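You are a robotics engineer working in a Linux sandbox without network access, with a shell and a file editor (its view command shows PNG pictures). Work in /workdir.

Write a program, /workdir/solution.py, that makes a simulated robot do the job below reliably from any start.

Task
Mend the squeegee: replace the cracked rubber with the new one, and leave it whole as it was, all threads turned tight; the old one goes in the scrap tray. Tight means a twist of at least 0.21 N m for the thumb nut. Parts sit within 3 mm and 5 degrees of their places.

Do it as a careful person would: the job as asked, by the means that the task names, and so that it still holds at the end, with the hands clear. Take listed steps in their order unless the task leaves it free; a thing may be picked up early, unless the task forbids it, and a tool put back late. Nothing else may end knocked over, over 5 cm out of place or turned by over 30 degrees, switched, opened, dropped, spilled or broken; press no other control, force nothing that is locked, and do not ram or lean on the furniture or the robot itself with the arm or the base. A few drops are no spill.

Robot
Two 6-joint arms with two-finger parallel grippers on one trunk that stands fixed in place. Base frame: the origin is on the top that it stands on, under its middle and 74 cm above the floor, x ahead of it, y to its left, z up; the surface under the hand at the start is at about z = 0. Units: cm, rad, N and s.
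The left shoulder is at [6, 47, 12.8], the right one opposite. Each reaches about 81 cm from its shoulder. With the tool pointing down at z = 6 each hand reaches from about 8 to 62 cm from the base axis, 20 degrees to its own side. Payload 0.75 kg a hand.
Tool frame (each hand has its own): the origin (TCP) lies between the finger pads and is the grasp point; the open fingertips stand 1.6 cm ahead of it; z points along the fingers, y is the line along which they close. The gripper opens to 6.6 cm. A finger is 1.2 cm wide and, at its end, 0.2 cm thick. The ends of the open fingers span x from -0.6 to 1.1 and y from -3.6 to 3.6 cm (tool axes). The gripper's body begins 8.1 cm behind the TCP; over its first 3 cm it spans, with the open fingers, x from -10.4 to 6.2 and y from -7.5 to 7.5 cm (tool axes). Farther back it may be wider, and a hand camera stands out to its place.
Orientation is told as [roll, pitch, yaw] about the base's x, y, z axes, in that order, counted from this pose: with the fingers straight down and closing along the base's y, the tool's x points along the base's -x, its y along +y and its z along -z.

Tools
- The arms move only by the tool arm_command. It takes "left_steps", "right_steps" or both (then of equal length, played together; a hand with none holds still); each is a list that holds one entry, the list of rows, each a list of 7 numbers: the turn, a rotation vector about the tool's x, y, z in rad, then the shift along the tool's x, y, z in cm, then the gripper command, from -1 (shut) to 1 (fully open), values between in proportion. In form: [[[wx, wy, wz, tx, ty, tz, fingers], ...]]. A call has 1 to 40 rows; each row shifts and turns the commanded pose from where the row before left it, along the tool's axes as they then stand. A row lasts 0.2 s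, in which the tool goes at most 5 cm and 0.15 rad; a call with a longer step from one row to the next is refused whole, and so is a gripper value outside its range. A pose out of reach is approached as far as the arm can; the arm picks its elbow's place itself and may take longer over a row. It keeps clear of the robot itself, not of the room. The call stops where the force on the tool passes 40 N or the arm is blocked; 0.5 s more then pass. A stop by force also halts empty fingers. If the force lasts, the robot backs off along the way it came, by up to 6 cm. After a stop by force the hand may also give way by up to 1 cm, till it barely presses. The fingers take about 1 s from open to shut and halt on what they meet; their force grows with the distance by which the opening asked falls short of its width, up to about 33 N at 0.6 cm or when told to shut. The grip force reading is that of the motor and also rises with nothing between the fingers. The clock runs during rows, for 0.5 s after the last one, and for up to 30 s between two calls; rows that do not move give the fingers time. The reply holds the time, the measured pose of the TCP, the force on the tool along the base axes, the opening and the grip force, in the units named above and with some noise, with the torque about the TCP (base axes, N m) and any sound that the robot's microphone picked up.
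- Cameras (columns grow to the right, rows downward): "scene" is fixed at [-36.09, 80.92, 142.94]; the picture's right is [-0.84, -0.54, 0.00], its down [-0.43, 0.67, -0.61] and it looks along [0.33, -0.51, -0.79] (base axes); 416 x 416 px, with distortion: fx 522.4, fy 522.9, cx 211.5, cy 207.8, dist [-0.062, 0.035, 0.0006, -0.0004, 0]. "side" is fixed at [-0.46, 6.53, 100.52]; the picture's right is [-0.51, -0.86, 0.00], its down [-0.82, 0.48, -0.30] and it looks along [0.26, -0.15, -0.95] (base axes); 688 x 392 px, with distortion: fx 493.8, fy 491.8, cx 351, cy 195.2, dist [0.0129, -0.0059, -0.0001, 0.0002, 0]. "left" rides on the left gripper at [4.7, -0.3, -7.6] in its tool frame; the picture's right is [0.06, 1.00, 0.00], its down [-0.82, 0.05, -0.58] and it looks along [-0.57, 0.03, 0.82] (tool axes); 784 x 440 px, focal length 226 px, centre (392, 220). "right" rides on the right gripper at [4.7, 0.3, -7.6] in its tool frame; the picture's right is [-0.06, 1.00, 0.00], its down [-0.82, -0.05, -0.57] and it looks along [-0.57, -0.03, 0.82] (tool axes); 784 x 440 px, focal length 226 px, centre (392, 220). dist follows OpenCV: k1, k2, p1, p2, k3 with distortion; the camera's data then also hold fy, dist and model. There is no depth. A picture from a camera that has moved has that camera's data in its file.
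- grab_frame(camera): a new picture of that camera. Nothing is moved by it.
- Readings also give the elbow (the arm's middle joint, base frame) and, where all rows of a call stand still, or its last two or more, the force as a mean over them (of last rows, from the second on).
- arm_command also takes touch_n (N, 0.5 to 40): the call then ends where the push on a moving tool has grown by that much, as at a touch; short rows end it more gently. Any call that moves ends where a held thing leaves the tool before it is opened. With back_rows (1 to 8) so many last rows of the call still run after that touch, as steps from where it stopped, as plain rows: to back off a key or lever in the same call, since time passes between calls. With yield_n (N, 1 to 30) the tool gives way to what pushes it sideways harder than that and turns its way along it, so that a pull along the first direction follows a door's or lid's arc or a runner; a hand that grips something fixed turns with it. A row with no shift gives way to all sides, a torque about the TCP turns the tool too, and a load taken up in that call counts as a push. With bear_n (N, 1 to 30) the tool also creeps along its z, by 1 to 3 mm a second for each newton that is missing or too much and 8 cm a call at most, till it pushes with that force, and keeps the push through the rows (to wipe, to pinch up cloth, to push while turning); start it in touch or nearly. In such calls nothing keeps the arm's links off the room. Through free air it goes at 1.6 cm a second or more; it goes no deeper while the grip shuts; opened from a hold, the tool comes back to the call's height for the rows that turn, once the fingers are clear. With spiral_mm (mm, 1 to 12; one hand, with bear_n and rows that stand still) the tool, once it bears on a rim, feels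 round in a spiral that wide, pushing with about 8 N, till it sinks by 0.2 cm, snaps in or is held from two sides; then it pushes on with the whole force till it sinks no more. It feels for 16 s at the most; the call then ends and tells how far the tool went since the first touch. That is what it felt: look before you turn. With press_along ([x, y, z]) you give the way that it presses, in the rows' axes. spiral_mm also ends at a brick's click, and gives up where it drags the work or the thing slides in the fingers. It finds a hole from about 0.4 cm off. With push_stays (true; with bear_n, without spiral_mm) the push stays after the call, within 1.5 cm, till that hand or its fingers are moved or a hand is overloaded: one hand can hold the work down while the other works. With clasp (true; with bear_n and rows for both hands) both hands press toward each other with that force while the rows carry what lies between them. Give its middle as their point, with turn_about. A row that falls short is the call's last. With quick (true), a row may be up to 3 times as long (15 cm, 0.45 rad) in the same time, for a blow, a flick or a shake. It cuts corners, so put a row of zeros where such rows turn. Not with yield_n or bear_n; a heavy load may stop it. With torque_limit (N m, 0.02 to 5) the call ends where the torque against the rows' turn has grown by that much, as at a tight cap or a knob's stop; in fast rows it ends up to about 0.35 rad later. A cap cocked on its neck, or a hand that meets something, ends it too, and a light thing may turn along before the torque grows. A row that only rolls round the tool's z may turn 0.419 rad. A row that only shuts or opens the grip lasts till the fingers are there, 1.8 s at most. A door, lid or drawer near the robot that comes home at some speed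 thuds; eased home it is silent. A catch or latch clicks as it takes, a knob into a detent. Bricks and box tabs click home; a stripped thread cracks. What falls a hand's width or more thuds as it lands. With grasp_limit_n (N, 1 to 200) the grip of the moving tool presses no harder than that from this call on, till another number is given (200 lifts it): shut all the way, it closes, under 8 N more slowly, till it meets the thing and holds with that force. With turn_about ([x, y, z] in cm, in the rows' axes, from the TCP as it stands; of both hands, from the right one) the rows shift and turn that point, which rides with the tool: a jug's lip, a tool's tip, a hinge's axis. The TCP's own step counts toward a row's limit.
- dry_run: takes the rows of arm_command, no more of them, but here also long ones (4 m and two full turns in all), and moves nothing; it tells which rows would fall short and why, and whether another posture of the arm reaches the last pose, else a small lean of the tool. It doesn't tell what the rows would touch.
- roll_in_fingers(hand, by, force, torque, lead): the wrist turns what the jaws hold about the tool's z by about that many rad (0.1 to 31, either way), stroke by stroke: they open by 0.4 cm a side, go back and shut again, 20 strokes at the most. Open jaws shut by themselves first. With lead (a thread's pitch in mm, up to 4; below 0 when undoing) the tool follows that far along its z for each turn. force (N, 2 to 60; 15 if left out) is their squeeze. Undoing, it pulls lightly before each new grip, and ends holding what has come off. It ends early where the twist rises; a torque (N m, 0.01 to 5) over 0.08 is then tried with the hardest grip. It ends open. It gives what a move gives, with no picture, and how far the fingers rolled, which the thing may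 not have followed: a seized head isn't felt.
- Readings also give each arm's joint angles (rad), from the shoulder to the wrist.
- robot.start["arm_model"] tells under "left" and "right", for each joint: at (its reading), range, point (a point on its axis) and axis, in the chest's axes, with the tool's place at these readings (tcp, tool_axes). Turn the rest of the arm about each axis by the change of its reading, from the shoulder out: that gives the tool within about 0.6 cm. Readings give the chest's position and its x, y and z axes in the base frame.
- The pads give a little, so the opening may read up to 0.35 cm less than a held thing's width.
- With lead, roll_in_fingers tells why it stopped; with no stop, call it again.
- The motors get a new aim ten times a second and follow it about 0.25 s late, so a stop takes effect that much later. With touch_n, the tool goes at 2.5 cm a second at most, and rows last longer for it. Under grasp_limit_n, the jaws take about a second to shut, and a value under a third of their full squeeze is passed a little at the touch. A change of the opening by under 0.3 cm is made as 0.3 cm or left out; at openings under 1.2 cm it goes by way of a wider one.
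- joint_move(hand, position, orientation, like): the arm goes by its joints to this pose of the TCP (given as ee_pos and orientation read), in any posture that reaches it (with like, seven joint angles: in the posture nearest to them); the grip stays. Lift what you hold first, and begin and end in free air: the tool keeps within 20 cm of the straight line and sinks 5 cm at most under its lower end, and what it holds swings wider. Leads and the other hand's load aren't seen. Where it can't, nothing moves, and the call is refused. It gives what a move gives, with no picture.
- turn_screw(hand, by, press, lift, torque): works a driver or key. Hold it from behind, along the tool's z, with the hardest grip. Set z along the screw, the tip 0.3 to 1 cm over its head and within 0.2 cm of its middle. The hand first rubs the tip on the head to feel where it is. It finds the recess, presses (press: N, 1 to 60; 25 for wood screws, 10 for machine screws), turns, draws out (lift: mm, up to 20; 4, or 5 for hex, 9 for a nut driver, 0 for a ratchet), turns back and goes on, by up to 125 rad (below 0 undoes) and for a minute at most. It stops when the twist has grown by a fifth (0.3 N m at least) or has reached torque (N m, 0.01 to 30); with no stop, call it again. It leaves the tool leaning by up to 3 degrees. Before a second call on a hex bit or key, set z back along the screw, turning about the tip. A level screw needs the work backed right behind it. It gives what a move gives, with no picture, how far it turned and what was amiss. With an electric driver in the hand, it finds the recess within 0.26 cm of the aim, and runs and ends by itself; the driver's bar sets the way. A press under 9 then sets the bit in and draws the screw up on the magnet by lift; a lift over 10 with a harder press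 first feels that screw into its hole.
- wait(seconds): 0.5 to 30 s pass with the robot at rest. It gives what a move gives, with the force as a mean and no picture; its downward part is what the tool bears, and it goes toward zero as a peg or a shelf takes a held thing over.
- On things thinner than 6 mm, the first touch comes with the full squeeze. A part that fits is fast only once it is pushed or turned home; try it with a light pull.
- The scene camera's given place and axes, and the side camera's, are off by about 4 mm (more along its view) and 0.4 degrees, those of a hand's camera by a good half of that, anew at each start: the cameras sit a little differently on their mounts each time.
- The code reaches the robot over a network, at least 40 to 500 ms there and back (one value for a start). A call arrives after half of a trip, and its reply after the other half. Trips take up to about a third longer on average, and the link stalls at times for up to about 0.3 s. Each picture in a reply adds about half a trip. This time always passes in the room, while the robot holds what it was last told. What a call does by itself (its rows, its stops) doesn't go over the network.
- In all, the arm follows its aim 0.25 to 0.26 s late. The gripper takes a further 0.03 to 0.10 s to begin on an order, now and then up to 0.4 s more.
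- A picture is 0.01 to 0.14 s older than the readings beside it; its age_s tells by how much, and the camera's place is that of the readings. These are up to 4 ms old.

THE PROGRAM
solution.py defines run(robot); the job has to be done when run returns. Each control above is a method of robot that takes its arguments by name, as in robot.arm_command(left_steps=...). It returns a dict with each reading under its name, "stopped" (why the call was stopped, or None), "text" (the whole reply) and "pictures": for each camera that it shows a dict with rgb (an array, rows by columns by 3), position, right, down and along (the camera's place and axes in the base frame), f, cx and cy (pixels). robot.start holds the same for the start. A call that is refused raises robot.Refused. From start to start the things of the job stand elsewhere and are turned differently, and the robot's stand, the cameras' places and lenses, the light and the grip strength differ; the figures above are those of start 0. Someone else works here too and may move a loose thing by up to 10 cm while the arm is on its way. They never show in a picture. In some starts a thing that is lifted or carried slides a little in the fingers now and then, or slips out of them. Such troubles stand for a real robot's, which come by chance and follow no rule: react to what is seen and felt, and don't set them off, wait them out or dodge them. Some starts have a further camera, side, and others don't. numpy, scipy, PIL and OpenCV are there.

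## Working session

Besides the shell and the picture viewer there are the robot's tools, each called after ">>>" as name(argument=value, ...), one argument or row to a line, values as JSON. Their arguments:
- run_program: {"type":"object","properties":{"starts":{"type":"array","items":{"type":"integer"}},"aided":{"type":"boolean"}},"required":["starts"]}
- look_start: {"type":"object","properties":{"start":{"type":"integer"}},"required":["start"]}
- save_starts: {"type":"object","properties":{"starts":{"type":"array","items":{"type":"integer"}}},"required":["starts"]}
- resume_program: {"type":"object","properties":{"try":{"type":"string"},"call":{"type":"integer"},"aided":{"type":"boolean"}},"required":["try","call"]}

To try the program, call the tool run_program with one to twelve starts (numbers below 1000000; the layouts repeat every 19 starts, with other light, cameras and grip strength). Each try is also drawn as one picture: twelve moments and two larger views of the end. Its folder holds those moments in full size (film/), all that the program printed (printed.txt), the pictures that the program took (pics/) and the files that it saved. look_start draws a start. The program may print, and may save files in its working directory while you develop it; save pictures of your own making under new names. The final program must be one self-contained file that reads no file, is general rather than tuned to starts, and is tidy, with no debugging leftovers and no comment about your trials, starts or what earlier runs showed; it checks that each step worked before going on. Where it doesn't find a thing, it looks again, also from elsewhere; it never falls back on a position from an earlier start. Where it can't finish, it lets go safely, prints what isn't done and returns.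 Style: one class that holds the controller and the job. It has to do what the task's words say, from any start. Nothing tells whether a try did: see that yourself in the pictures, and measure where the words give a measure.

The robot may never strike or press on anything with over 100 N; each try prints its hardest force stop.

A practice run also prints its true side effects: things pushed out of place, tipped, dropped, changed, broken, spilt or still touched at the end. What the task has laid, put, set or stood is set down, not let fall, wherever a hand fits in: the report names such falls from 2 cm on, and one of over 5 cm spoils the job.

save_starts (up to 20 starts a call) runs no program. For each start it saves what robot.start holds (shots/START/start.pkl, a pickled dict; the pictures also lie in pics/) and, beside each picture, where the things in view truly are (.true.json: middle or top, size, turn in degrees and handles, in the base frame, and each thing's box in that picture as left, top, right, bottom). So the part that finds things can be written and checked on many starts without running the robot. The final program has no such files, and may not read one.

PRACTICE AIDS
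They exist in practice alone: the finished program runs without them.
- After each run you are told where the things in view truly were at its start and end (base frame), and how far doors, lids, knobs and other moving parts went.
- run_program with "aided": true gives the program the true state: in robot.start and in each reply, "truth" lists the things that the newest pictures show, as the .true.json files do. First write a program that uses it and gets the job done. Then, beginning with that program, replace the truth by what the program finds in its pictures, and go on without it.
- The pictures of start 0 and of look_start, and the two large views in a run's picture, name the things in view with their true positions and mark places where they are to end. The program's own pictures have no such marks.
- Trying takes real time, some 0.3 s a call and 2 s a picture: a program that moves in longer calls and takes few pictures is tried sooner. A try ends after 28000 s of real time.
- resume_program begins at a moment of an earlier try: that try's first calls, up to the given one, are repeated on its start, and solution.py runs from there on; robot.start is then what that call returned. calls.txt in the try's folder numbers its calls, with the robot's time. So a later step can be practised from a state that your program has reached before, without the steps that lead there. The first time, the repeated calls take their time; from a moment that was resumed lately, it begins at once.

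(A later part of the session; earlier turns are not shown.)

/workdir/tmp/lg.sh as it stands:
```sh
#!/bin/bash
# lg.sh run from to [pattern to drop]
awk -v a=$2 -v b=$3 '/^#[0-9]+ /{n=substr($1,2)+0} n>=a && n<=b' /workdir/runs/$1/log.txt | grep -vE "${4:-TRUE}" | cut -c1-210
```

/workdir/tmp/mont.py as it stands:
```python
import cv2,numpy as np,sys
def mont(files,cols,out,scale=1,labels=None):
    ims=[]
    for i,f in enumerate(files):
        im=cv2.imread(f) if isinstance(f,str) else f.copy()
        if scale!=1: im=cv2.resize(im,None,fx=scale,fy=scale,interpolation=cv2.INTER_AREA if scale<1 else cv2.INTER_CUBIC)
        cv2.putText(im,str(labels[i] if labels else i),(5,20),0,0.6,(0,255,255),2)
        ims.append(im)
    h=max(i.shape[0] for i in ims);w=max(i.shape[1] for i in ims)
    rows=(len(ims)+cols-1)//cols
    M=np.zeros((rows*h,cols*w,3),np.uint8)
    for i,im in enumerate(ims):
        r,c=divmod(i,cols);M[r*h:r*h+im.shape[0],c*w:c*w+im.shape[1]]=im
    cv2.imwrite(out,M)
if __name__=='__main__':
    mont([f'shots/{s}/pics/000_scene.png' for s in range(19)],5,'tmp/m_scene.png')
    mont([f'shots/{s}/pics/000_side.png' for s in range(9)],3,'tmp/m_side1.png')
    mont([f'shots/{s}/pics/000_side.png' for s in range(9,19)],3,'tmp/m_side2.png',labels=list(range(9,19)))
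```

View /workdir/runs/037_start146/film.png

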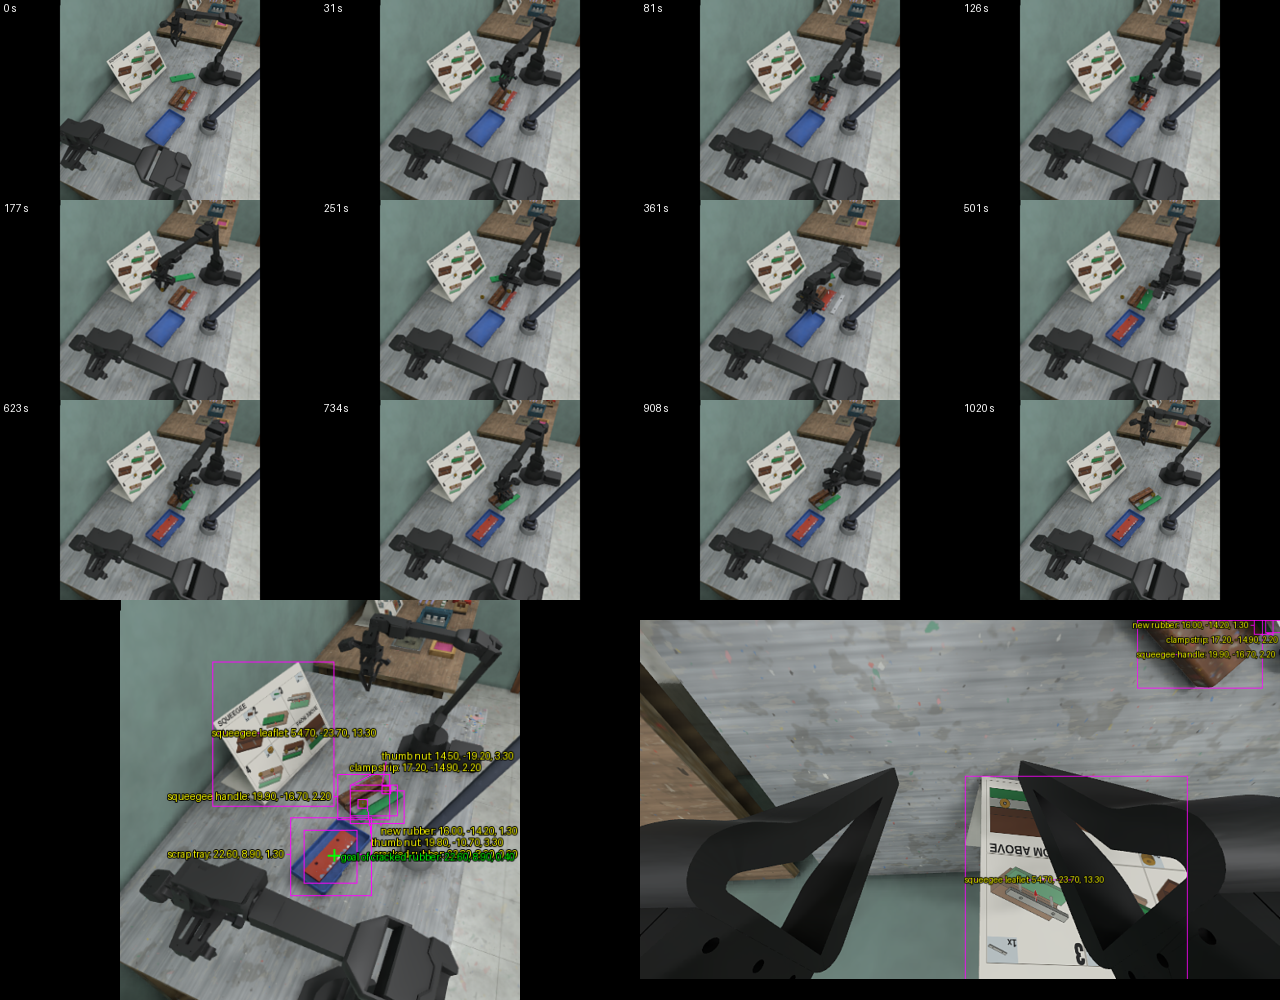

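```bash
cd /workdir && grep -il "crack\b\|cracks" runs/037_start*/log.txt; grep -ohE "\['[^]]*\]$" runs/037_start*/log.txt | sed -E 's/[0-9.]+/N/g' | sort | uniq -c | sort -rn | cut -c1-220 | head -12; grep -E "^!!|^== (unscrew|take_off|deliver|screw_down|inspect|lose|find|turn_over|set_down)| old" runs/037_start142/log.txt | grep -v "fit \|old handle" | cut -c1-130 | sed -n 8,70p
```

```text
     52 ['right', npNfloatN(-N), npNfloatN(N)]
     23 ['stopped in row N (right hand): the torque grew by the amount asked; the commanded pose is now the measured one']
     21 ['left', npNfloatN(-N), npNfloatN(N)]
      8 ['stopped in row N (left hand): the torque grew by the amount asked; the commanded pose is now the measured one']
      6 ['stopped in row N (right hand): the held thing left the tool; the commanded pose is now the measured one']
      5 ['stopped in row N (left hand): the held thing left the tool; the commanded pose is now the measured one']
== take_off strip @175
== set_down right strip .. @189
== deliver old @198
== plan old .. @198
== approach left old 4.770928853449349 .. @198
== peek left old tray .. @212
!! TROUBLE in peek the left arm was stopped (stopped in row 8 (left hand): the held thing left the tool; the commanded pose is now
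== lose old @215
== find old @216
== sight left old @217
       old~-50 None [21.73, 2.18, 0.89, -0.23, -18.56, 115.85]
== take_off old @218
== plan old .. @218
== approach left old 5.163633017265838 .. @218
== sight left old @220
!! TROUBLE in approach the cracked rubber isn't where it was
== find old @221
== sight left old @222
       old~26 None [21.59, 2.48, 0.41, 0.19, -3.99, -70.63]
== take_off old @223
== plan old .. @223
== approach right old 1.908926081789806 .. @223
== sight right old @226
       old~26 None [21.62, 2.5, 0.36, -0.5, -4.28, -70.09]
       old~26 None [21.61, 2.54, 0.34, -0.85, -4.4, -70.2]
       old~26 None [21.6, 2.59, 0.32, -1.2, -4.38, -70.37]
       old~26 right [0.15, -0.0, 1.74, 177.22, 1.23, 0.81]
== free_spot right old () @236
== set_down right old .. @238
       old~26 right [0.03, -0.24, 1.45, -176.72, 0.41, 0.47]
== lose old @246
!! TROUBLE in set_down the cracked rubber doesn't lie where it was put
== find old @246
== sight right old @247
       old None [12.42, -11.11, 0.0, 0.0, -0.01, -86.45]
== deliver old @248
== plan old .. @248
== approach left old 4.77431094412788 .. @248
== sight left old @251
       old None [12.44, -11.05, 0.0, 0.0, 0.04, -86.14]
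!! TROUBLE in approach the cracked rubber doesn't show where it should be
== deliver old @256
== plan old .. @256
== approach right old 1.6381771757211512 .. @256
== sight right old @259
       old None [12.89, -1.6, 0.0, 0.0, -0.01, -86.88]
!! TROUBLE in approach the cracked rubber has been moved
== deliver old @260
== plan old .. @260
== approach left old 4.766761520054045 .. @260
== sight left old @263
       old None [12.79, -1.73, 0.0, 0.0, -0.0, -86.5]
       old None [12.78, -1.74, 0.0, 0.0, 0.0, -86.46]
       old None [12.77, -1.74, 0.0, -0.0, 0.0, -86.46]
       old left [-0.07, -0.0, 1.94, 179.37, 0.06, -179.96]
== peek left old tray .. @273
       old left [-0.06, -0.01, 1.94, 179.32, 0.07, -179.98]
       old left [-0.07, -0.01, 1.94, 179.29, 0.08, -179.97]
== set_down left old .. tray @278
       old left [-0.06, -0.0, 1.91, 179.52, -0.11, 179.91]
       old tray [0.04, 0.12, 0.4, -0.04, 0.02, -179.9]
== deliver new @286
== deliver strip @323
```

```bash
cd /workdir && cat tmp/hyp.py tmp/lib.py tmp/raw.py; python tmp/droplog2.py 035 2>&1 | cut -c1-200 | head -120
```

```text
exec(open('/workdir/tmp/lib.py').read())
run,name=sys.argv[1:3]; ims=[]
for n in sys.argv[3:]:
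    s,arm,v=restore(run,n); t=time.time(); R=[]
    for lift in (0.0,0.3,1.3,2.3,3.3,4.3):
        G=s.guesses(v,name,lift)
        for form,p in G:
            f=s.match(arm,v,name,(form,p,ASKEW if lift else LYING))
            if f and f.bodies[name].pose[2,3]>-.2: R.append((agreement(f,name),lift,form,f))
    R.sort(key=lambda r:-r[0]); print(n,len(R),f't{time.time()-t:.0f}')
    for a,lift,form,f in R[:4]:
        b=f.bodies[name]; P=b.pose@form.lie
        print(f'   {a:.2f} lift {lift} form {form.tipped}',tally(f,name),short(P@frame((0,0,form.middle))))
    ims.append(draw(v,R[0][3] if R else None,1))
mont(ims,2 if len(ims)>1 else 1,'/workdir/tmp/m1.png',1,labels=sys.argv[3:])
import glob,pickle,sys,json,time
for _f in sorted(glob.glob('/workdir/src/*.py')): pass
exec(compile(''.join(open(_f).read() for _f in sorted(glob.glob('/workdir/src/*.py'))+['/workdir/tmp/dbg.py']),'all','exec'))
sys.path.insert(0,'/workdir/tmp')
from mont import mont
def log(*a): print(*a)
def reading(r,h): return frame(r[h+'_ee_pos'],Rotation.from_euler('xyz',r[h+'_orientation']).as_matrix()@POINTING_DOWN)
def restore(run,n):
    name,pic,state=pickle.load(open(f'/workdir/runs/{run}/v{int(n):04d}.pkl','rb'))
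    pic['rgb']=cv2.imdecode(pic['rgb'],1)
    s=restore_state(Mender,state); arm=s.arms[name]
    v=make_view(pic,s.where(name)@arm.mount); mask_fingers(v,arm.mount,arm.gap)
    return s,arm,v
def report(fit):
    if fit is None: print('none'); return
    for n in fit.parts:
        if (fit.edges.owner==n).any(): print('   ',n,fit.bodies[n].parent,tally(fit,n),short(fit.bodies[n].pose))
def truths(st):
    T={}
    for f in glob.glob(f'/workdir/shots/{st}/pics/*.true.json'):
        for t in json.load(open(f))['things']: T[t['name']]=t
    return T
exec(open('/workdir/tmp/lib.py').read())
ims=[]
for p in sys.argv[2:]:
    run=sys.argv[1]
    if '/' in p: run,p=p.split('/')
    name,pic,state=pickle.load(open(f'/workdir/runs/{run}/v{int(p):04d}.pkl','rb'))
    ims.append(cv2.imdecode(pic['rgb'],1)[...,::-1].copy())
mont(ims,2 if len(ims)>1 else 1,'/workdir/tmp/m1.png',1,labels=sys.argv[2:])
----- 035_start132
old@248 saw(z2.5 r0 p-0) true(z3.0 t0) deli251
old@268 saw(z2.3 r17 p-7) true(z2.8 t18) deli271
new@313 saw(z3.7 r-0 p9) true(z4.3 t9) deli316
new@332 saw(z4.2 r-1 p-0) true(z4.8 t0) deli335
new@350 saw(z0.0 r0 p0) true(z1.1 t7) deli352 !slip_on_squeegee_doesn't_show_wher deli389
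strip@453 saw(z2.4 r1 p-1) true(z2.8 t0) deli460
strip@477 !find_can't_be_found !find_can't_be_found saw(z0.0 r0 p0) true(z2.1 t45) deli556 !approach_has_been_moved take559
strip@579 !set_down_doesn't_lie_where_it_was_ saw(z-0.0 r-0 p-0) true(z0.4 t0) deli581
strip@598 saw~-27(z0.8 r-0 p-0) true(z1.8 t28) take601 !take_off_fingers_missed_strip take612 !take_off_fingers_missed_strip take623 !take_off_fingers_missed_strip take634 !take_off_fingers_missed_str
----- 035_start133
old@220 saw~39(z0.1 r-0 p-0) true(z2.4 t31) take222
old@251 !set_down_doesn't_lie_where_it_was_ saw~38(z0.3 r-0 p0) true(z2.4 t38) take253
old@274 !set_down_doesn't_lie_where_it_was_ saw~30(z0.4 r-0 p0) true(z2.2 t30) take276 !set_down_a_place_is_out_of_left_ar !set_down_a_place_is_out_of_left_ar !set_down_a_place_is_out_of_left_ar !set_
old@299
----- 035_start134
old@217 saw(z2.5 r-0 p0) true(z3.0 t0) deli219
old@237 saw(z1.7 r-16 p-4) true(z2.2 t16) deli240
new@283 saw(z-0.0 r0 p0) true(z0.5 t0) deli286
new@301 saw~-41(z1.9 r-0 p1) true(z4.1 t40) take303
new@327 !set_down_doesn't_lie_where_it_was_ saw(z0.0 r0 p-0) true(z0.5 t0) deli329
new@348 saw(z3.6 r-1 p24) true(z4.0 t24) deli351 !peek_right_arm_was_stopped_(stoppe
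new@366 saw(z0.0 r0 p0) true(z0.5 t0) deli369
strip@419 saw(z1.4 r12 p3) true(z1.8 t12) deli422
strip@437 saw(z1.8 r-5 p-6) true(z2.2 t173) deli449
strip@464 saw~50(z0.8 r0 p0) true(z2.1 t51) take466
strip@486 !set_down_doesn't_lie_where_it_was_ saw(z-0.0 r-0 p0) true(z0.4 t0) deli488
nut0@538 saw~180(z2.3 r0 p-0) true(z3.2 t180) turn540 take540 deli608
nut0@623
----- 035_start135
old@248 saw~33(z-0.1 r0 p0) true(z1.9 t32) take250
old@275 !set_down_doesn't_lie_where_it_was_ saw~-76(z0.4 r5 p-2) true(z2.2 t42) take277 !approach_has_been_moved take280 !approach_doesn't_show_where_it_sho take289 !approach_doesn't_show_where_it_sho
old@346 !set_down_doesn't_lie_where_it_was_ saw~-76(z1.5 r-0 p-2) true(z2.2 t44) take348 !approach_isn't_where_it_was take353 !approach_has_been_moved
----- 035_start136
old@261 saw~32(z-0.1 r-0 p1) true(z1.9 t24) take263
old@284 !set_down_doesn't_lie_where_it_was_ saw(z-0.0 r-0 p0) true(z0.5 t0) deli286
old@302 saw(z2.5 r0 p0) true(z3.0 t0) deli305
new@346 saw(z3.8 r-17 p-3) true(z4.2 t18) deli348
new@362 saw~-27(z2.5 r0 p-0) true(z4.1 t27) take364
new@385 !set_down_doesn't_lie_where_it_was_ saw(z0.0 r0 p-0) true(z0.5 t0) deli387
new@402 saw(z0.0 r-0 p-0) deli404 deli428
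strip@477 saw~-31(z1.0 r-5 p0) true(z1.9 t34) take479
strip@501 !set_down_doesn't_lie_where_it_was_ saw(z-0.0 r0 p0) true(z0.4 t0) deli503
strip@518 saw(z1.5 r-10 p-0) true(z1.9 t30) deli529 !approach_right_arm_was_stopped_(st deli537 !approach_right_arm_was_stopped_(st deli545 !approach_right_arm_was_stopped_(st deli553 !approach_right_
----- 035_start137
old@229 saw(z2.0 r13 p4) true(z2.4 t13) deli232
old@249 saw(z0.0 r0 p0) true(z0.9 t0)
new@267 saw(z0.9 r9 p5) true(z1.6 t9) deli272
new@288 saw(z0.3 r10 p-0) true(z1.0 t10) deli291
new@307 saw(z0.2 r10 p1) true(z1.0 t10) deli309
strip@372 saw(z1.8 r6 p-0) true(z2.1 t174) deli375
strip@391 saw(z2.5 r1 p-0) true(z2.8 t180) deli400
strip@416 saw(z-0.0 r0 p-0) deli419
nut0@483 saw~90(z1.0 r0 p-12) true(z2.2 t90) turn485 take485 deli532
nut0@549
----- 035_start138
old@217 saw(z2.5 r0 p0) true(z3.0 t0) deli219
old@234 saw(z1.7 r1 p8) true(z2.2 t8) deli236
new@277 saw~-22(z2.4 r0 p1) true(z3.8 t21) take279
new@300 !set_down_doesn't_lie_where_it_was_ saw(z-0.0 r0 p0) true(z0.5 t0) deli302
new@317 saw(z2.4 r0 p-0) true(z2.9 t0) deli319
new@335 saw~56(z-0.0 r0 p0) true(z2.5 t56) take337
new@357 !set_down_doesn't_lie_where_it_was_ saw(z-0.0 r-0 p-0) true(z0.5 t0) deli359
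strip@415 saw(z1.5 r-5 p-1) true(z2.0 t6) deli425 deli448
strip@463 saw(z2.1 r-14 p-1) true(z2.5 t15) deli472 deli495
strip@510 saw(z2.4 r-1 p-0) true(z2.8 t0) deli519 deli542
nut0@592 saw(z-0.0 r0 p0) true(z0.8 t0) deli595
nut0@610
----- 035_start139
!set_down_right_arm_was_stopped_(st
nut0@120 saw~180(z0.0 r-0 p-0) true(z0.8 t180) turn123 take123 !deliver_left_arm_was_stopped_(stop
old@302 saw~51(z-0.1 r0 p-1) true(z2.4 t52) take306
old@327 !set_down_doesn't_lie_where_it_was_ saw(z0.0 r-0 p-0) true(z0.5 t0) deli329 deli351
old@371 saw~-18(z0.7 r-0 p-2) true(z2.0 t18) take374
old@396 !set_down_doesn't_lie_where_it_was_ saw(z-0.0 r-0 p0) true(z0.5 t0) deli398 !deliver_right_arm_was_stopped_(sto
new@433 saw(z0.0 r-0 p-0) true(z0.5 t0) deli437
new@452 saw~-19(z-0.1 r-0 p-0) true(z1.3 t19) take454
new@475 !set_down_doesn't_lie_where_it_was_ saw(z-0.0 r-0 p-0) true(z0.5 t0) deli477
new@492 saw(z2.5 r0 p-1) true(z2.9 t0) deli495
new@512 saw~-19(z0.0 r-0 p-0) true(z1.3 t19) take515
new@536 !set_down_doesn't_lie_where_it_was_ saw(z0.0 r-0 p0) true(z0.5 t0) deli538
strip@585 saw(z1.3 r17 p6) true(z1.8 t19) deli587
strip@602 saw(z4.2 r1 p-1) true(z4.7 t0) deli608
strip@623 saw(z1.4 r12 p-2) true(z1.9 t12) deli625
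nut0@675 saw(z-0.0 r0 p-0) true(z0.8 t0) deli680
nut0@695
```

```bash
cd /workdir && for p in "132 598 610" "136 518 536" "132 477 482" "133 220 224" "135 248 252" "135 275 279"; do set -- $p; echo "-- $p"; tmp/lg.sh 035_start$1 $2 $3 'xxxx' | grep -E "^#.*grab (left|right)|TRUE (clamp|cracked|squeegee h|scrap tray)" | tr '\n' ' ' | sed 's/  */ /g; s/#/\n#/g' | head -3 | cut -c1-330; echo; done; python tmp/raw.py x 035_start132/600 035_start136/520 035_start133/222 035_start135/250 2>&1 | tail -2
```

```text
-- 132 598 610

#601 grab right TRUE squeegee handle [19.1, -11.8, 2.2] -28.0 0 [0.0, 4.3] TRUE clamp strip [19.2, -13.2, 1.8] -28.0 28 [0.9, 2.8] TRUE cracked rubber [8.1, 21.4, 0.9] -80.0 0 [0.4, 1.3] TRUE scrap tray [8.2, 21.4, 1.3] -79.0 0 [0.0, 2.5] 
#604 grab right TRUE squeegee handle [19.1, -11.8, 2.2] -28.0 0 [0.0, 4.3] TRUE clamp strip [19.2, -13.2, 1.8] -28.0 28 [0.9, 2.8] TRUE cracked rubber [8.1, 21.4, 0.9] -80.0 0 [0.4, 1.3] TRUE scrap tray [8.2, 21.4, 1.3] -79.0 0 [0.0, 2.5] 

-- 136 518 536

#520 grab right TRUE squeegee handle [12.2, -17.7, 2.2] -84.0 0 [0.0, 4.3] TRUE clamp strip [10.9, -16.7, 1.9] -85.0 30 [0.9, 2.9] TRUE cracked rubber [15.4, 17.4, 0.9] 100.0 0 [0.4, 1.3] TRUE scrap tray [15.3, 17.4, 1.3] -80.0 0 [0.0, 2.5] 
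#527 grab right TRUE squeegee handle [12.2, -17.7, 2.2] -84.0 0 [0.0, 4.3] TRUE clamp strip [10.9, -16.7, 1.9] -85.0 30 [0.9, 2.9] TRUE cracked rubber [15.4, 17.4, 0.9] 100.0 0 [0.4, 1.3] TRUE scrap tray [15.3, 17.4, 1.3] -80.0 0 [0.0, 2.5] 

-- 132 477 482

#479 grab right TRUE squeegee handle [19.1, -11.7, 2.2] -27.0 0 [0.0, 4.3] TRUE clamp strip [19.3, -13.5, 2.1] -27.0 45 [0.9, 3.2] TRUE cracked rubber [8.1, 21.4, 0.9] -80.0 0 [0.4, 1.3] TRUE scrap tray [8.2, 21.4, 1.3] -79.0 0 [0.0, 2.5] 

-- 133 220 224

#222 grab left TRUE squeegee handle [28.1, -8.0, 2.2] -112.0 0 [0.0, 4.3] TRUE clamp strip [17.6, -0.3, 0.4] -112.0 0 [0.0, 0.8] TRUE cracked rubber [37.4, 21.5, 2.4] -78.0 31 [0.4, 4.3] TRUE scrap tray [32.6, 21.9, 1.3] -79.0 0 [0.0, 2.5] 

-- 135 248 252

#250 grab left TRUE squeegee handle [36.5, 1.8, 2.2] -7.0 0 [0.0, 4.3] TRUE clamp strip [34.1, -18.9, 0.4] -7.0 0 [0.0, 0.8] TRUE cracked rubber [35.8, 25.0, 1.9] -90.0 32 [0.0, 3.7] TRUE scrap tray [43.6, 22.4, 1.3] -90.0 0 [0.0, 2.5] 

-- 135 275 279

#277 grab left TRUE squeegee handle [36.5, 1.8, 2.2] -7.0 0 [0.0, 4.3] TRUE clamp strip [34.1, -18.9, 0.4] -7.0 0 [0.0, 0.8] TRUE cracked rubber [32.3, 24.5, 2.2] -90.0 42 [0.0, 4.4] TRUE scrap tray [39.3, 21.6, 1.3] -90.0 0 [0.0, 2.5] 

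                               ~~~~^^^^^^^^^^^^^^^^^^^^^^^^^^^^^^^^^^^^^^^^^^^^^^^
FileNotFoundError: [Errno 2] No such file or directory: '/workdir/runs/035_start132/v0600.pkl'
```

```bash
cd /workdir && python tmp/raw.py x 035_start132/601 035_start136/520 035_start132/479 035_start133/222 035_start135/250 035_start135/277 2>&1 | tail -2
```

```text
(no output)
```

View /workdir/tmp/m1.png

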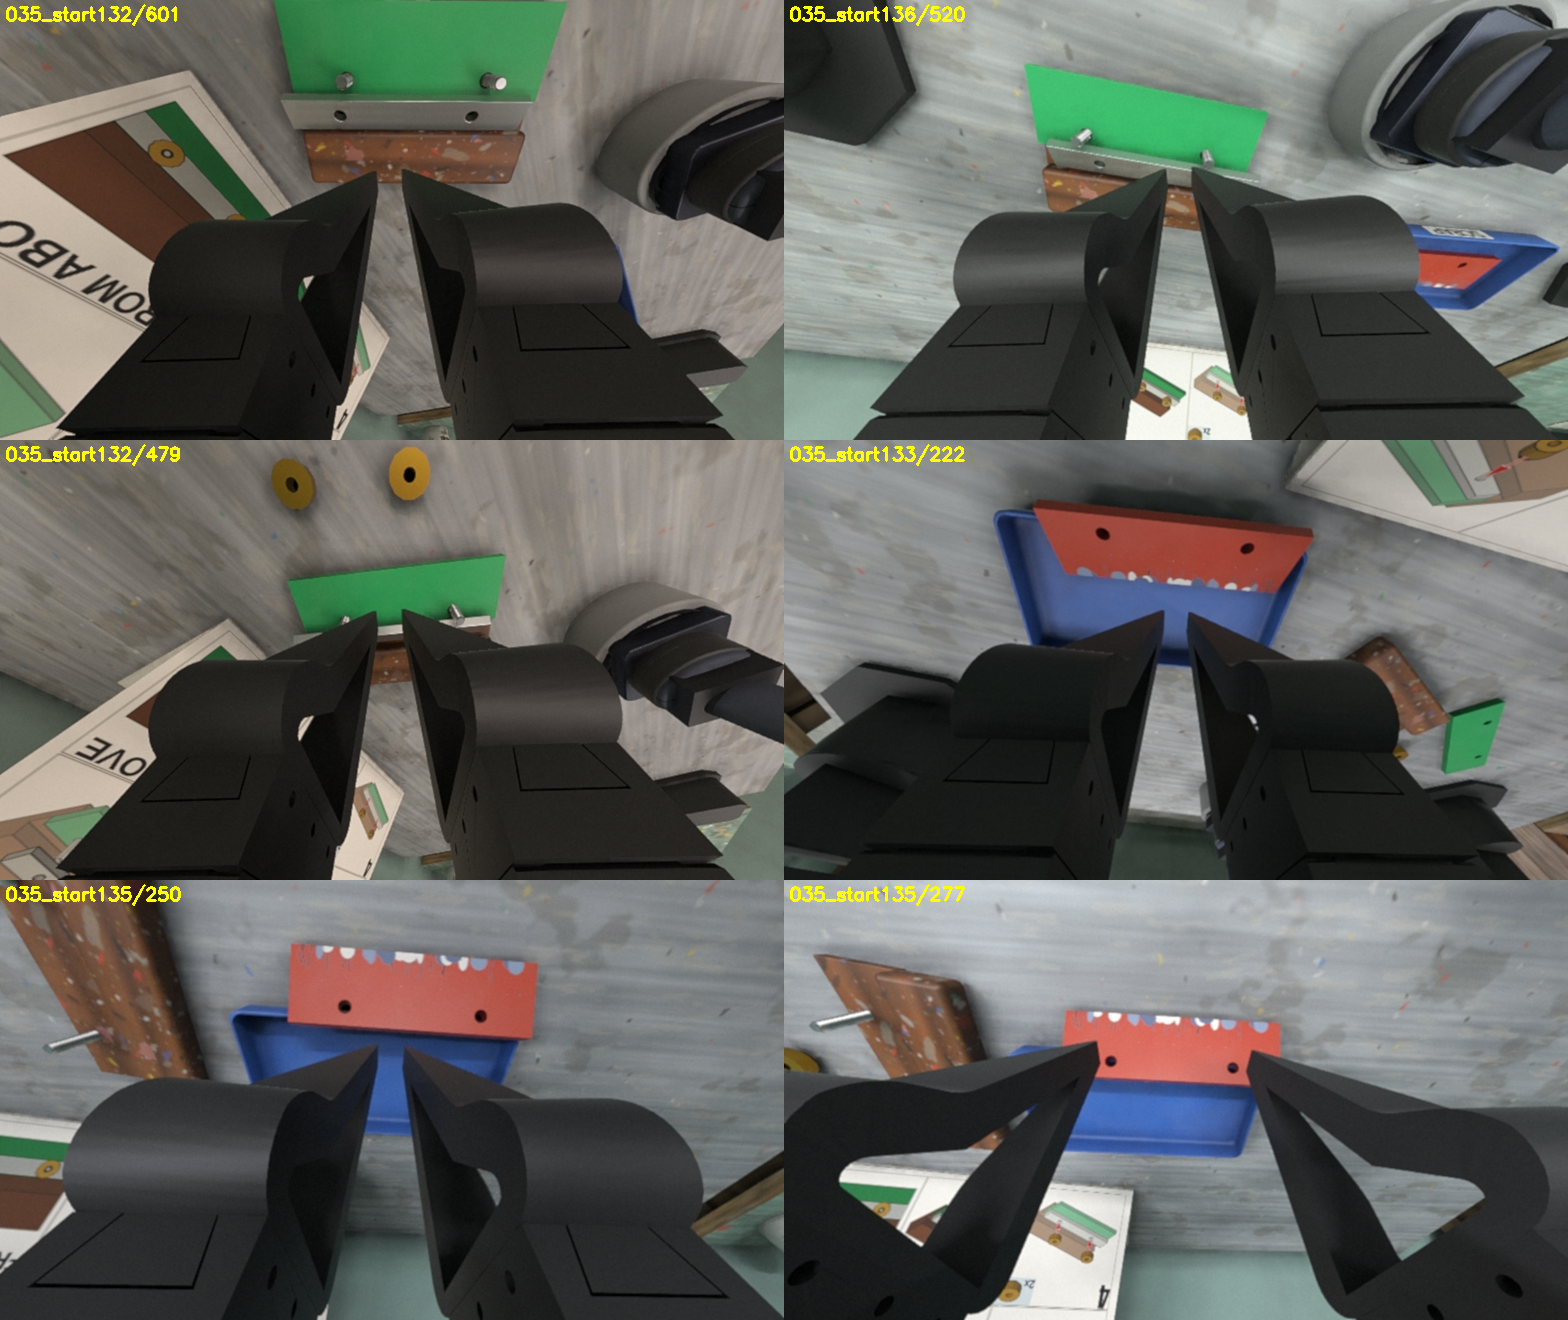

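```bash
cd /workdir && tmp/lg.sh 035_start136 518 560 'TRUE|^#.* t=' | grep -vE "^     to" | cut -c1-150 | head -50; ls runs/035_start136/v05[23]*
```

```text
== lose strip @518
!! TROUBLE in deliver harness drop
== recover @518
== find strip @518
== sight right strip @519
#520 grab right
   fit strip  {'strip': '12/120+6/56'} tool [ 0.01  0.01  0.   -0.    0.   -0.  ]
   -> False
#521 grab scene
#522 grab side
#524 grab scene
#525 grab side
#527 grab right
== sight right strip @528
#529 grab right
   fit strip  {'strip': '56/108+23/56'} tool [ 0.02 -0.   -0.02  0.    0.   -0.  ]
   fit strip guess0 {'strip': '56/108+23/56'} tool [-0.01  0.03 -0.02 -0.    0.   -0.  ]
   fit strip guess0 {'strip': '89/103+44/56'} tool [-0.05  0.01  0.01 -0.   -0.   -0.  ]
   fit strip guess0 {'strip': '90/103+43/56'} tool [ 0.01 -0.   -0.    0.    0.    0.  ]
   fit strip guess0 {'strip': '91/105+44/56'} tool [ 0.06 -0.01 -0.02  0.    0.    0.  ]
   fit strip guess0 {'strip': '90/105+43/56'} tool [ 0.01 -0.   -0.    0.    0.   -0.  ]
       strip None [10.77, -16.65, 1.5, -10.49, -0.02, -84.82]
   -> True
== deliver strip @529
== plan strip .. @529
   -> right 1.66 cost 30.2 0.0 True
== approach right strip 1.661216959996555 .. @529
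== sight right strip @531
#532 grab right
   fit strip  {'strip': '102/120+54/55'} tool [-0.    0.06 -0.02 -0.    0.   -0.  ]
   fit strip guess0 {'strip': '89/120+21/56'} tool [-0.05 -0.01 -0.2   0.   -0.   -0.  ]
       strip None [10.62, -16.64, 1.52, -26.28, 0.49, -84.82]
   -> True
#535 grab right
   fit strip  {'strip': '89/92+48/48'} tool [ 0.    0.02  0.02  0.   -0.    0.  ]
       strip None [10.6, -16.62, 1.54, -26.53, 0.43, -84.81]
!! TROUBLE in approach the right arm was stopped (stopped in row 6 (right hand): the force on the tool passed its limit at 42 N (the readings are from
== recover @536
== deliver strip @537
== plan strip .. @537
   -> right 1.66 cost 36.0 0.0 True
== approach right strip 1.6613038963726763 .. @537
== sight right strip @539
#540 grab right
   fit strip  {'strip': '110/120+55/56'} tool [ 0.01  0.04  0.   -0.    0.    0.  ]
   fit strip guess0 {'strip': '90/120+21/56'} tool [-0.03  0.02 -0.17  0.   -0.   -0.  ]
       strip None [10.58, -16.6, 1.55, -27.62, 0.38, -84.76]
   -> True
#543 grab right
   fit strip  {'strip': '86/91+48/48'} tool [-0.01  0.    0.    0.   -0.   -0.  ]
runs/035_start136/v0520.pkl
runs/035_start136/v0527.pkl
runs/035_start136/v0529.pkl
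runs/035_start136/v0532.pkl
runs/035_start136/v0535.pkl
```

```bash
cd /workdir; tmp/lg.sh 035_start133 222 238 'TRUE (sq|clamp|thumb|new|scrap top)|^     to|fit ' | cut -c1-170 | head -42; echo; tmp/lg.sh 035_start135 250 264 'TRUE (sq|clamp|thumb|new|scrap top)|^     to|fit ' | cut -c1-170 | tail -22
```

```text
#222 grab left
      TRUE cracked rubber [37.4, 21.5, 2.4] -78.0 31 [0.4, 4.3]
      TRUE scrap tray [32.6, 21.9, 1.3] -79.0 0 [0.0, 2.5]
       old~39 None [37.72, 21.12, 0.13, -0.03, -0.39, -78.71]
   -> True
== take_off old @222
== plan old .. @222
   -> left 4.91 cost 0.8 0.0 True
== approach left old 4.909371346163538 .. @222
#223 t=389.8 l 3  pos [35.69, 20.79, 13.14] q6 -2.236 F [4.1, -2.4, 1.4] Tz -0.06 gap 6.0 0.1   
#224 t=393.5 l 15  pos [36.89, 22.51, 12.91] q6 -0.752 F [-1.1, 0.2, -1.1] Tz 0.02 gap 6.0 0.0   
== sight left old @224
#225 grab left
      TRUE cracked rubber [37.4, 21.5, 2.4] -78.0 31 [0.4, 4.3]
      TRUE scrap tray [32.6, 21.9, 1.3] -79.0 0 [0.0, 2.5]
       old~39 None [37.74, 21.11, 0.09, 0.28, -0.6, -78.81]
   -> True
#226 t=397.1 l 6  pos [37.34, 21.17, 8.77] q6 -0.724 F [3.4, -3.1, 1.0] Tz -0.03 gap 6.0 0.1   
#227 t=399.1 l 7  pos [37.26, 20.94, 5.57] q6 -0.714 F [2.3, -2.1, 0.3] Tz 0.02 gap 6.0 0.0   
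#228 grab left
      TRUE cracked rubber [37.4, 21.5, 2.4] -78.0 31 [0.4, 4.3]
      TRUE scrap tray [32.6, 21.9, 1.3] -79.0 0 [0.0, 2.5]
       old~39 None [37.73, 21.12, 0.07, 0.12, -0.92, -78.99]
#229 t=401.6 l 7  pos [37.28, 20.85, 2.11] q6 -0.733 F [-1.7, 0.8, -1.1] Tz 0.05 gap 6.02 0.0   
#230 t=403.2 l 5  pos [37.29, 20.87, 2.11] q6 -0.724 F [2.5, -3.0, 4.9] Tz 0.01 gap 6.05 1.4   
#231 t=404.9 l 5  pos [37.29, 20.87, 2.12] q6 -0.724 F [-0.3, -2.4, 3.9] Tz -0.01 gap 6.05 1.0   
#232 t=406.5 l 5  pos [37.31, 20.87, 2.12] q6 -0.728 F [-0.8, -1.6, 2.2] Tz 0.02 gap 6.03 0.8   
#233 grab left
      TRUE cracked rubber [37.4, 21.5, 2.4] -78.0 31 [0.4, 4.3]
      TRUE scrap tray [32.6, 21.9, 1.3] -79.0 0 [0.0, 2.5]
       old~39 None [37.68, 21.17, 0.03, 0.54, -1.23, -79.27]
#234 t=408.4 l 5  pos [37.44, 21.08, 2.17] q6 -0.73 F [-0.8, 0.1, 3.5] Tz 0.03 gap 6.02 0.9   
#235 t=410.1 l 5  pos [37.44, 21.08, 2.17] q6 -0.73 F [-2.6, 1.6, 4.2] Tz -0.04 gap 6.02 0.3   
#236 t=411.7 l 5  pos [37.45, 21.09, 2.16] q6 -0.735 F [0.5, -1.7, 4.3] Tz -0.01 gap 5.98 0.1   
#237 t=413.4 l 5  pos [37.45, 21.09, 2.15] q6 -0.731 F [4.2, -3.7, 8.3] Tz -0.03 gap 6.0 0.0   
#238 t=419.4 l 3  pos [37.47, 21.23, 2.16] q6 -0.737 F [-2.0, 2.2, 4.0] Tz -0.05 gap 1.09 33.5   

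#253 grab left
      TRUE cracked rubber [35.8, 25.0, 1.9] -90.0 32 [0.0, 3.7]
      TRUE scrap tray [43.6, 22.4, 1.3] -90.0 0 [0.0, 2.5]
       old~33 None [36.04, 25.22, -0.14, -0.52, -0.17, -90.38]
   -> True
#254 t=415.9 l 6  pos [35.84, 25.06, 8.81] q6 2.178 F [2.2, -1.1, -0.4] Tz 0.03 gap 6.24 0.1   
#255 t=417.9 l 7  pos [35.84, 25.03, 5.26] q6 2.194 F [1.9, -3.0, 0.8] Tz -0.04 gap 6.24 0.1   
#256 grab left
      TRUE cracked rubber [35.8, 25.0, 1.9] -90.0 32 [0.0, 3.7]
      TRUE scrap tray [43.6, 22.4, 1.3] -90.0 0 [0.0, 2.5]
       old~33 None [36.04, 25.19, -0.13, -0.59, -0.33, -90.24]
#257 t=420.3 l 7  pos [35.9, 25.04, 2.07] q6 2.19 F [2.8, -2.0, 6.2] Tz 0.01 gap 6.21 0.1   
#258 grab left
      TRUE cracked rubber [35.8, 24.9, 1.8] -90.0 31 [0.0, 3.6]
      TRUE scrap tray [43.8, 22.3, 1.3] -90.0 0 [0.0, 2.5]
       old~33 None [36.02, 25.18, -0.15, -1.48, -0.38, -90.38]
#259 t=422.1 l 5  pos [35.86, 25.06, 2.15] q6 2.171 F [-3.1, 2.2, 1.3] Tz 0.04 gap 6.24 0.6   
#260 t=423.8 l 5  pos [35.83, 25.07, 2.15] q6 2.175 F [-4.6, 4.4, 1.4] Tz 0.01 gap 6.24 0.4   
#261 t=425.3 l 5  pos [35.84, 25.06, 2.13] q6 2.178 F [-0.7, 2.4, 9.2] Tz 0.03 gap 6.21 0.1   
#262 t=426.9 l 5  pos [35.85, 25.07, 2.13] q6 2.175 F [-1.1, 1.8, 11.0] Tz 0.04 gap 6.18 0.1   
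#263 t=432.9 l 3  pos [35.85, 25.0, 2.07] q6 2.18 F [0.7, -0.8, 8.4] Tz 0.08 gap 1.09 32.6   
#264 t=435.9 l 12  pos [35.74, 25.1, 6.89] q6 2.185 F [3.4, -1.7, -0.6] Tz 0.01 gap 1.09 33.0   
```

```bash
cd /workdir && tmp/lg.sh 035_start132 477 560 'TRUE|^#.* t=|^     to|grab s' | cut -c1-120 | head -36 | tr '\n' ';' | sed 's/  */ /g'; echo; L=$(ls runs/035_start132/v04[89]* runs/035_start132/v05[0-5]* | sed 's/.*v0*//; s/.pkl//' | tr '\n' ' '); echo $L; python tmp/raw.py 035_start132 $(echo $L | cut -d' ' -f1-4)
```

```text
== lose strip @477;!! TROUBLE in deliver harness drop;== recover @477;== find strip @477;== sight right strip @478;#479 grab right; fit strip {'strip': '0/120+10/56'} tool [-0.02 0.01 -0. -0. -0. 0. ]; -> False;#486 grab right;#489 grab left;#492 grab right;#495 grab left;== sight right strip @497;#498 grab right; fit strip {'strip': '55/115+15/56'} tool [ 0.06 -0.01 0.17 0. 0. -0. ]; -> False;#500 grab right;#503 grab left;#506 grab right;!! TROUBLE in find the clamp strip can't be found;== recover @506;== find strip @506;== sight right strip @507;#508 grab right; fit strip {'strip': '0/120+11/56'} tool [-0.02 0.01 -0. -0. -0. 0. ]; -> False;#515 grab right;#518 grab left;#521 grab right;#524 grab left;== sight right strip @526;#527 grab right; fit strip {'strip': '50/112+14/56'} tool [ 0.07 -0.01 0.15 0. 0. -0. ]; -> False;#529 grab right;#532 grab left;
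486 489 492 495 498 500 503 506 508 515 518 521 524 527 529 532 535 537 544 547 550 553 556 559
```

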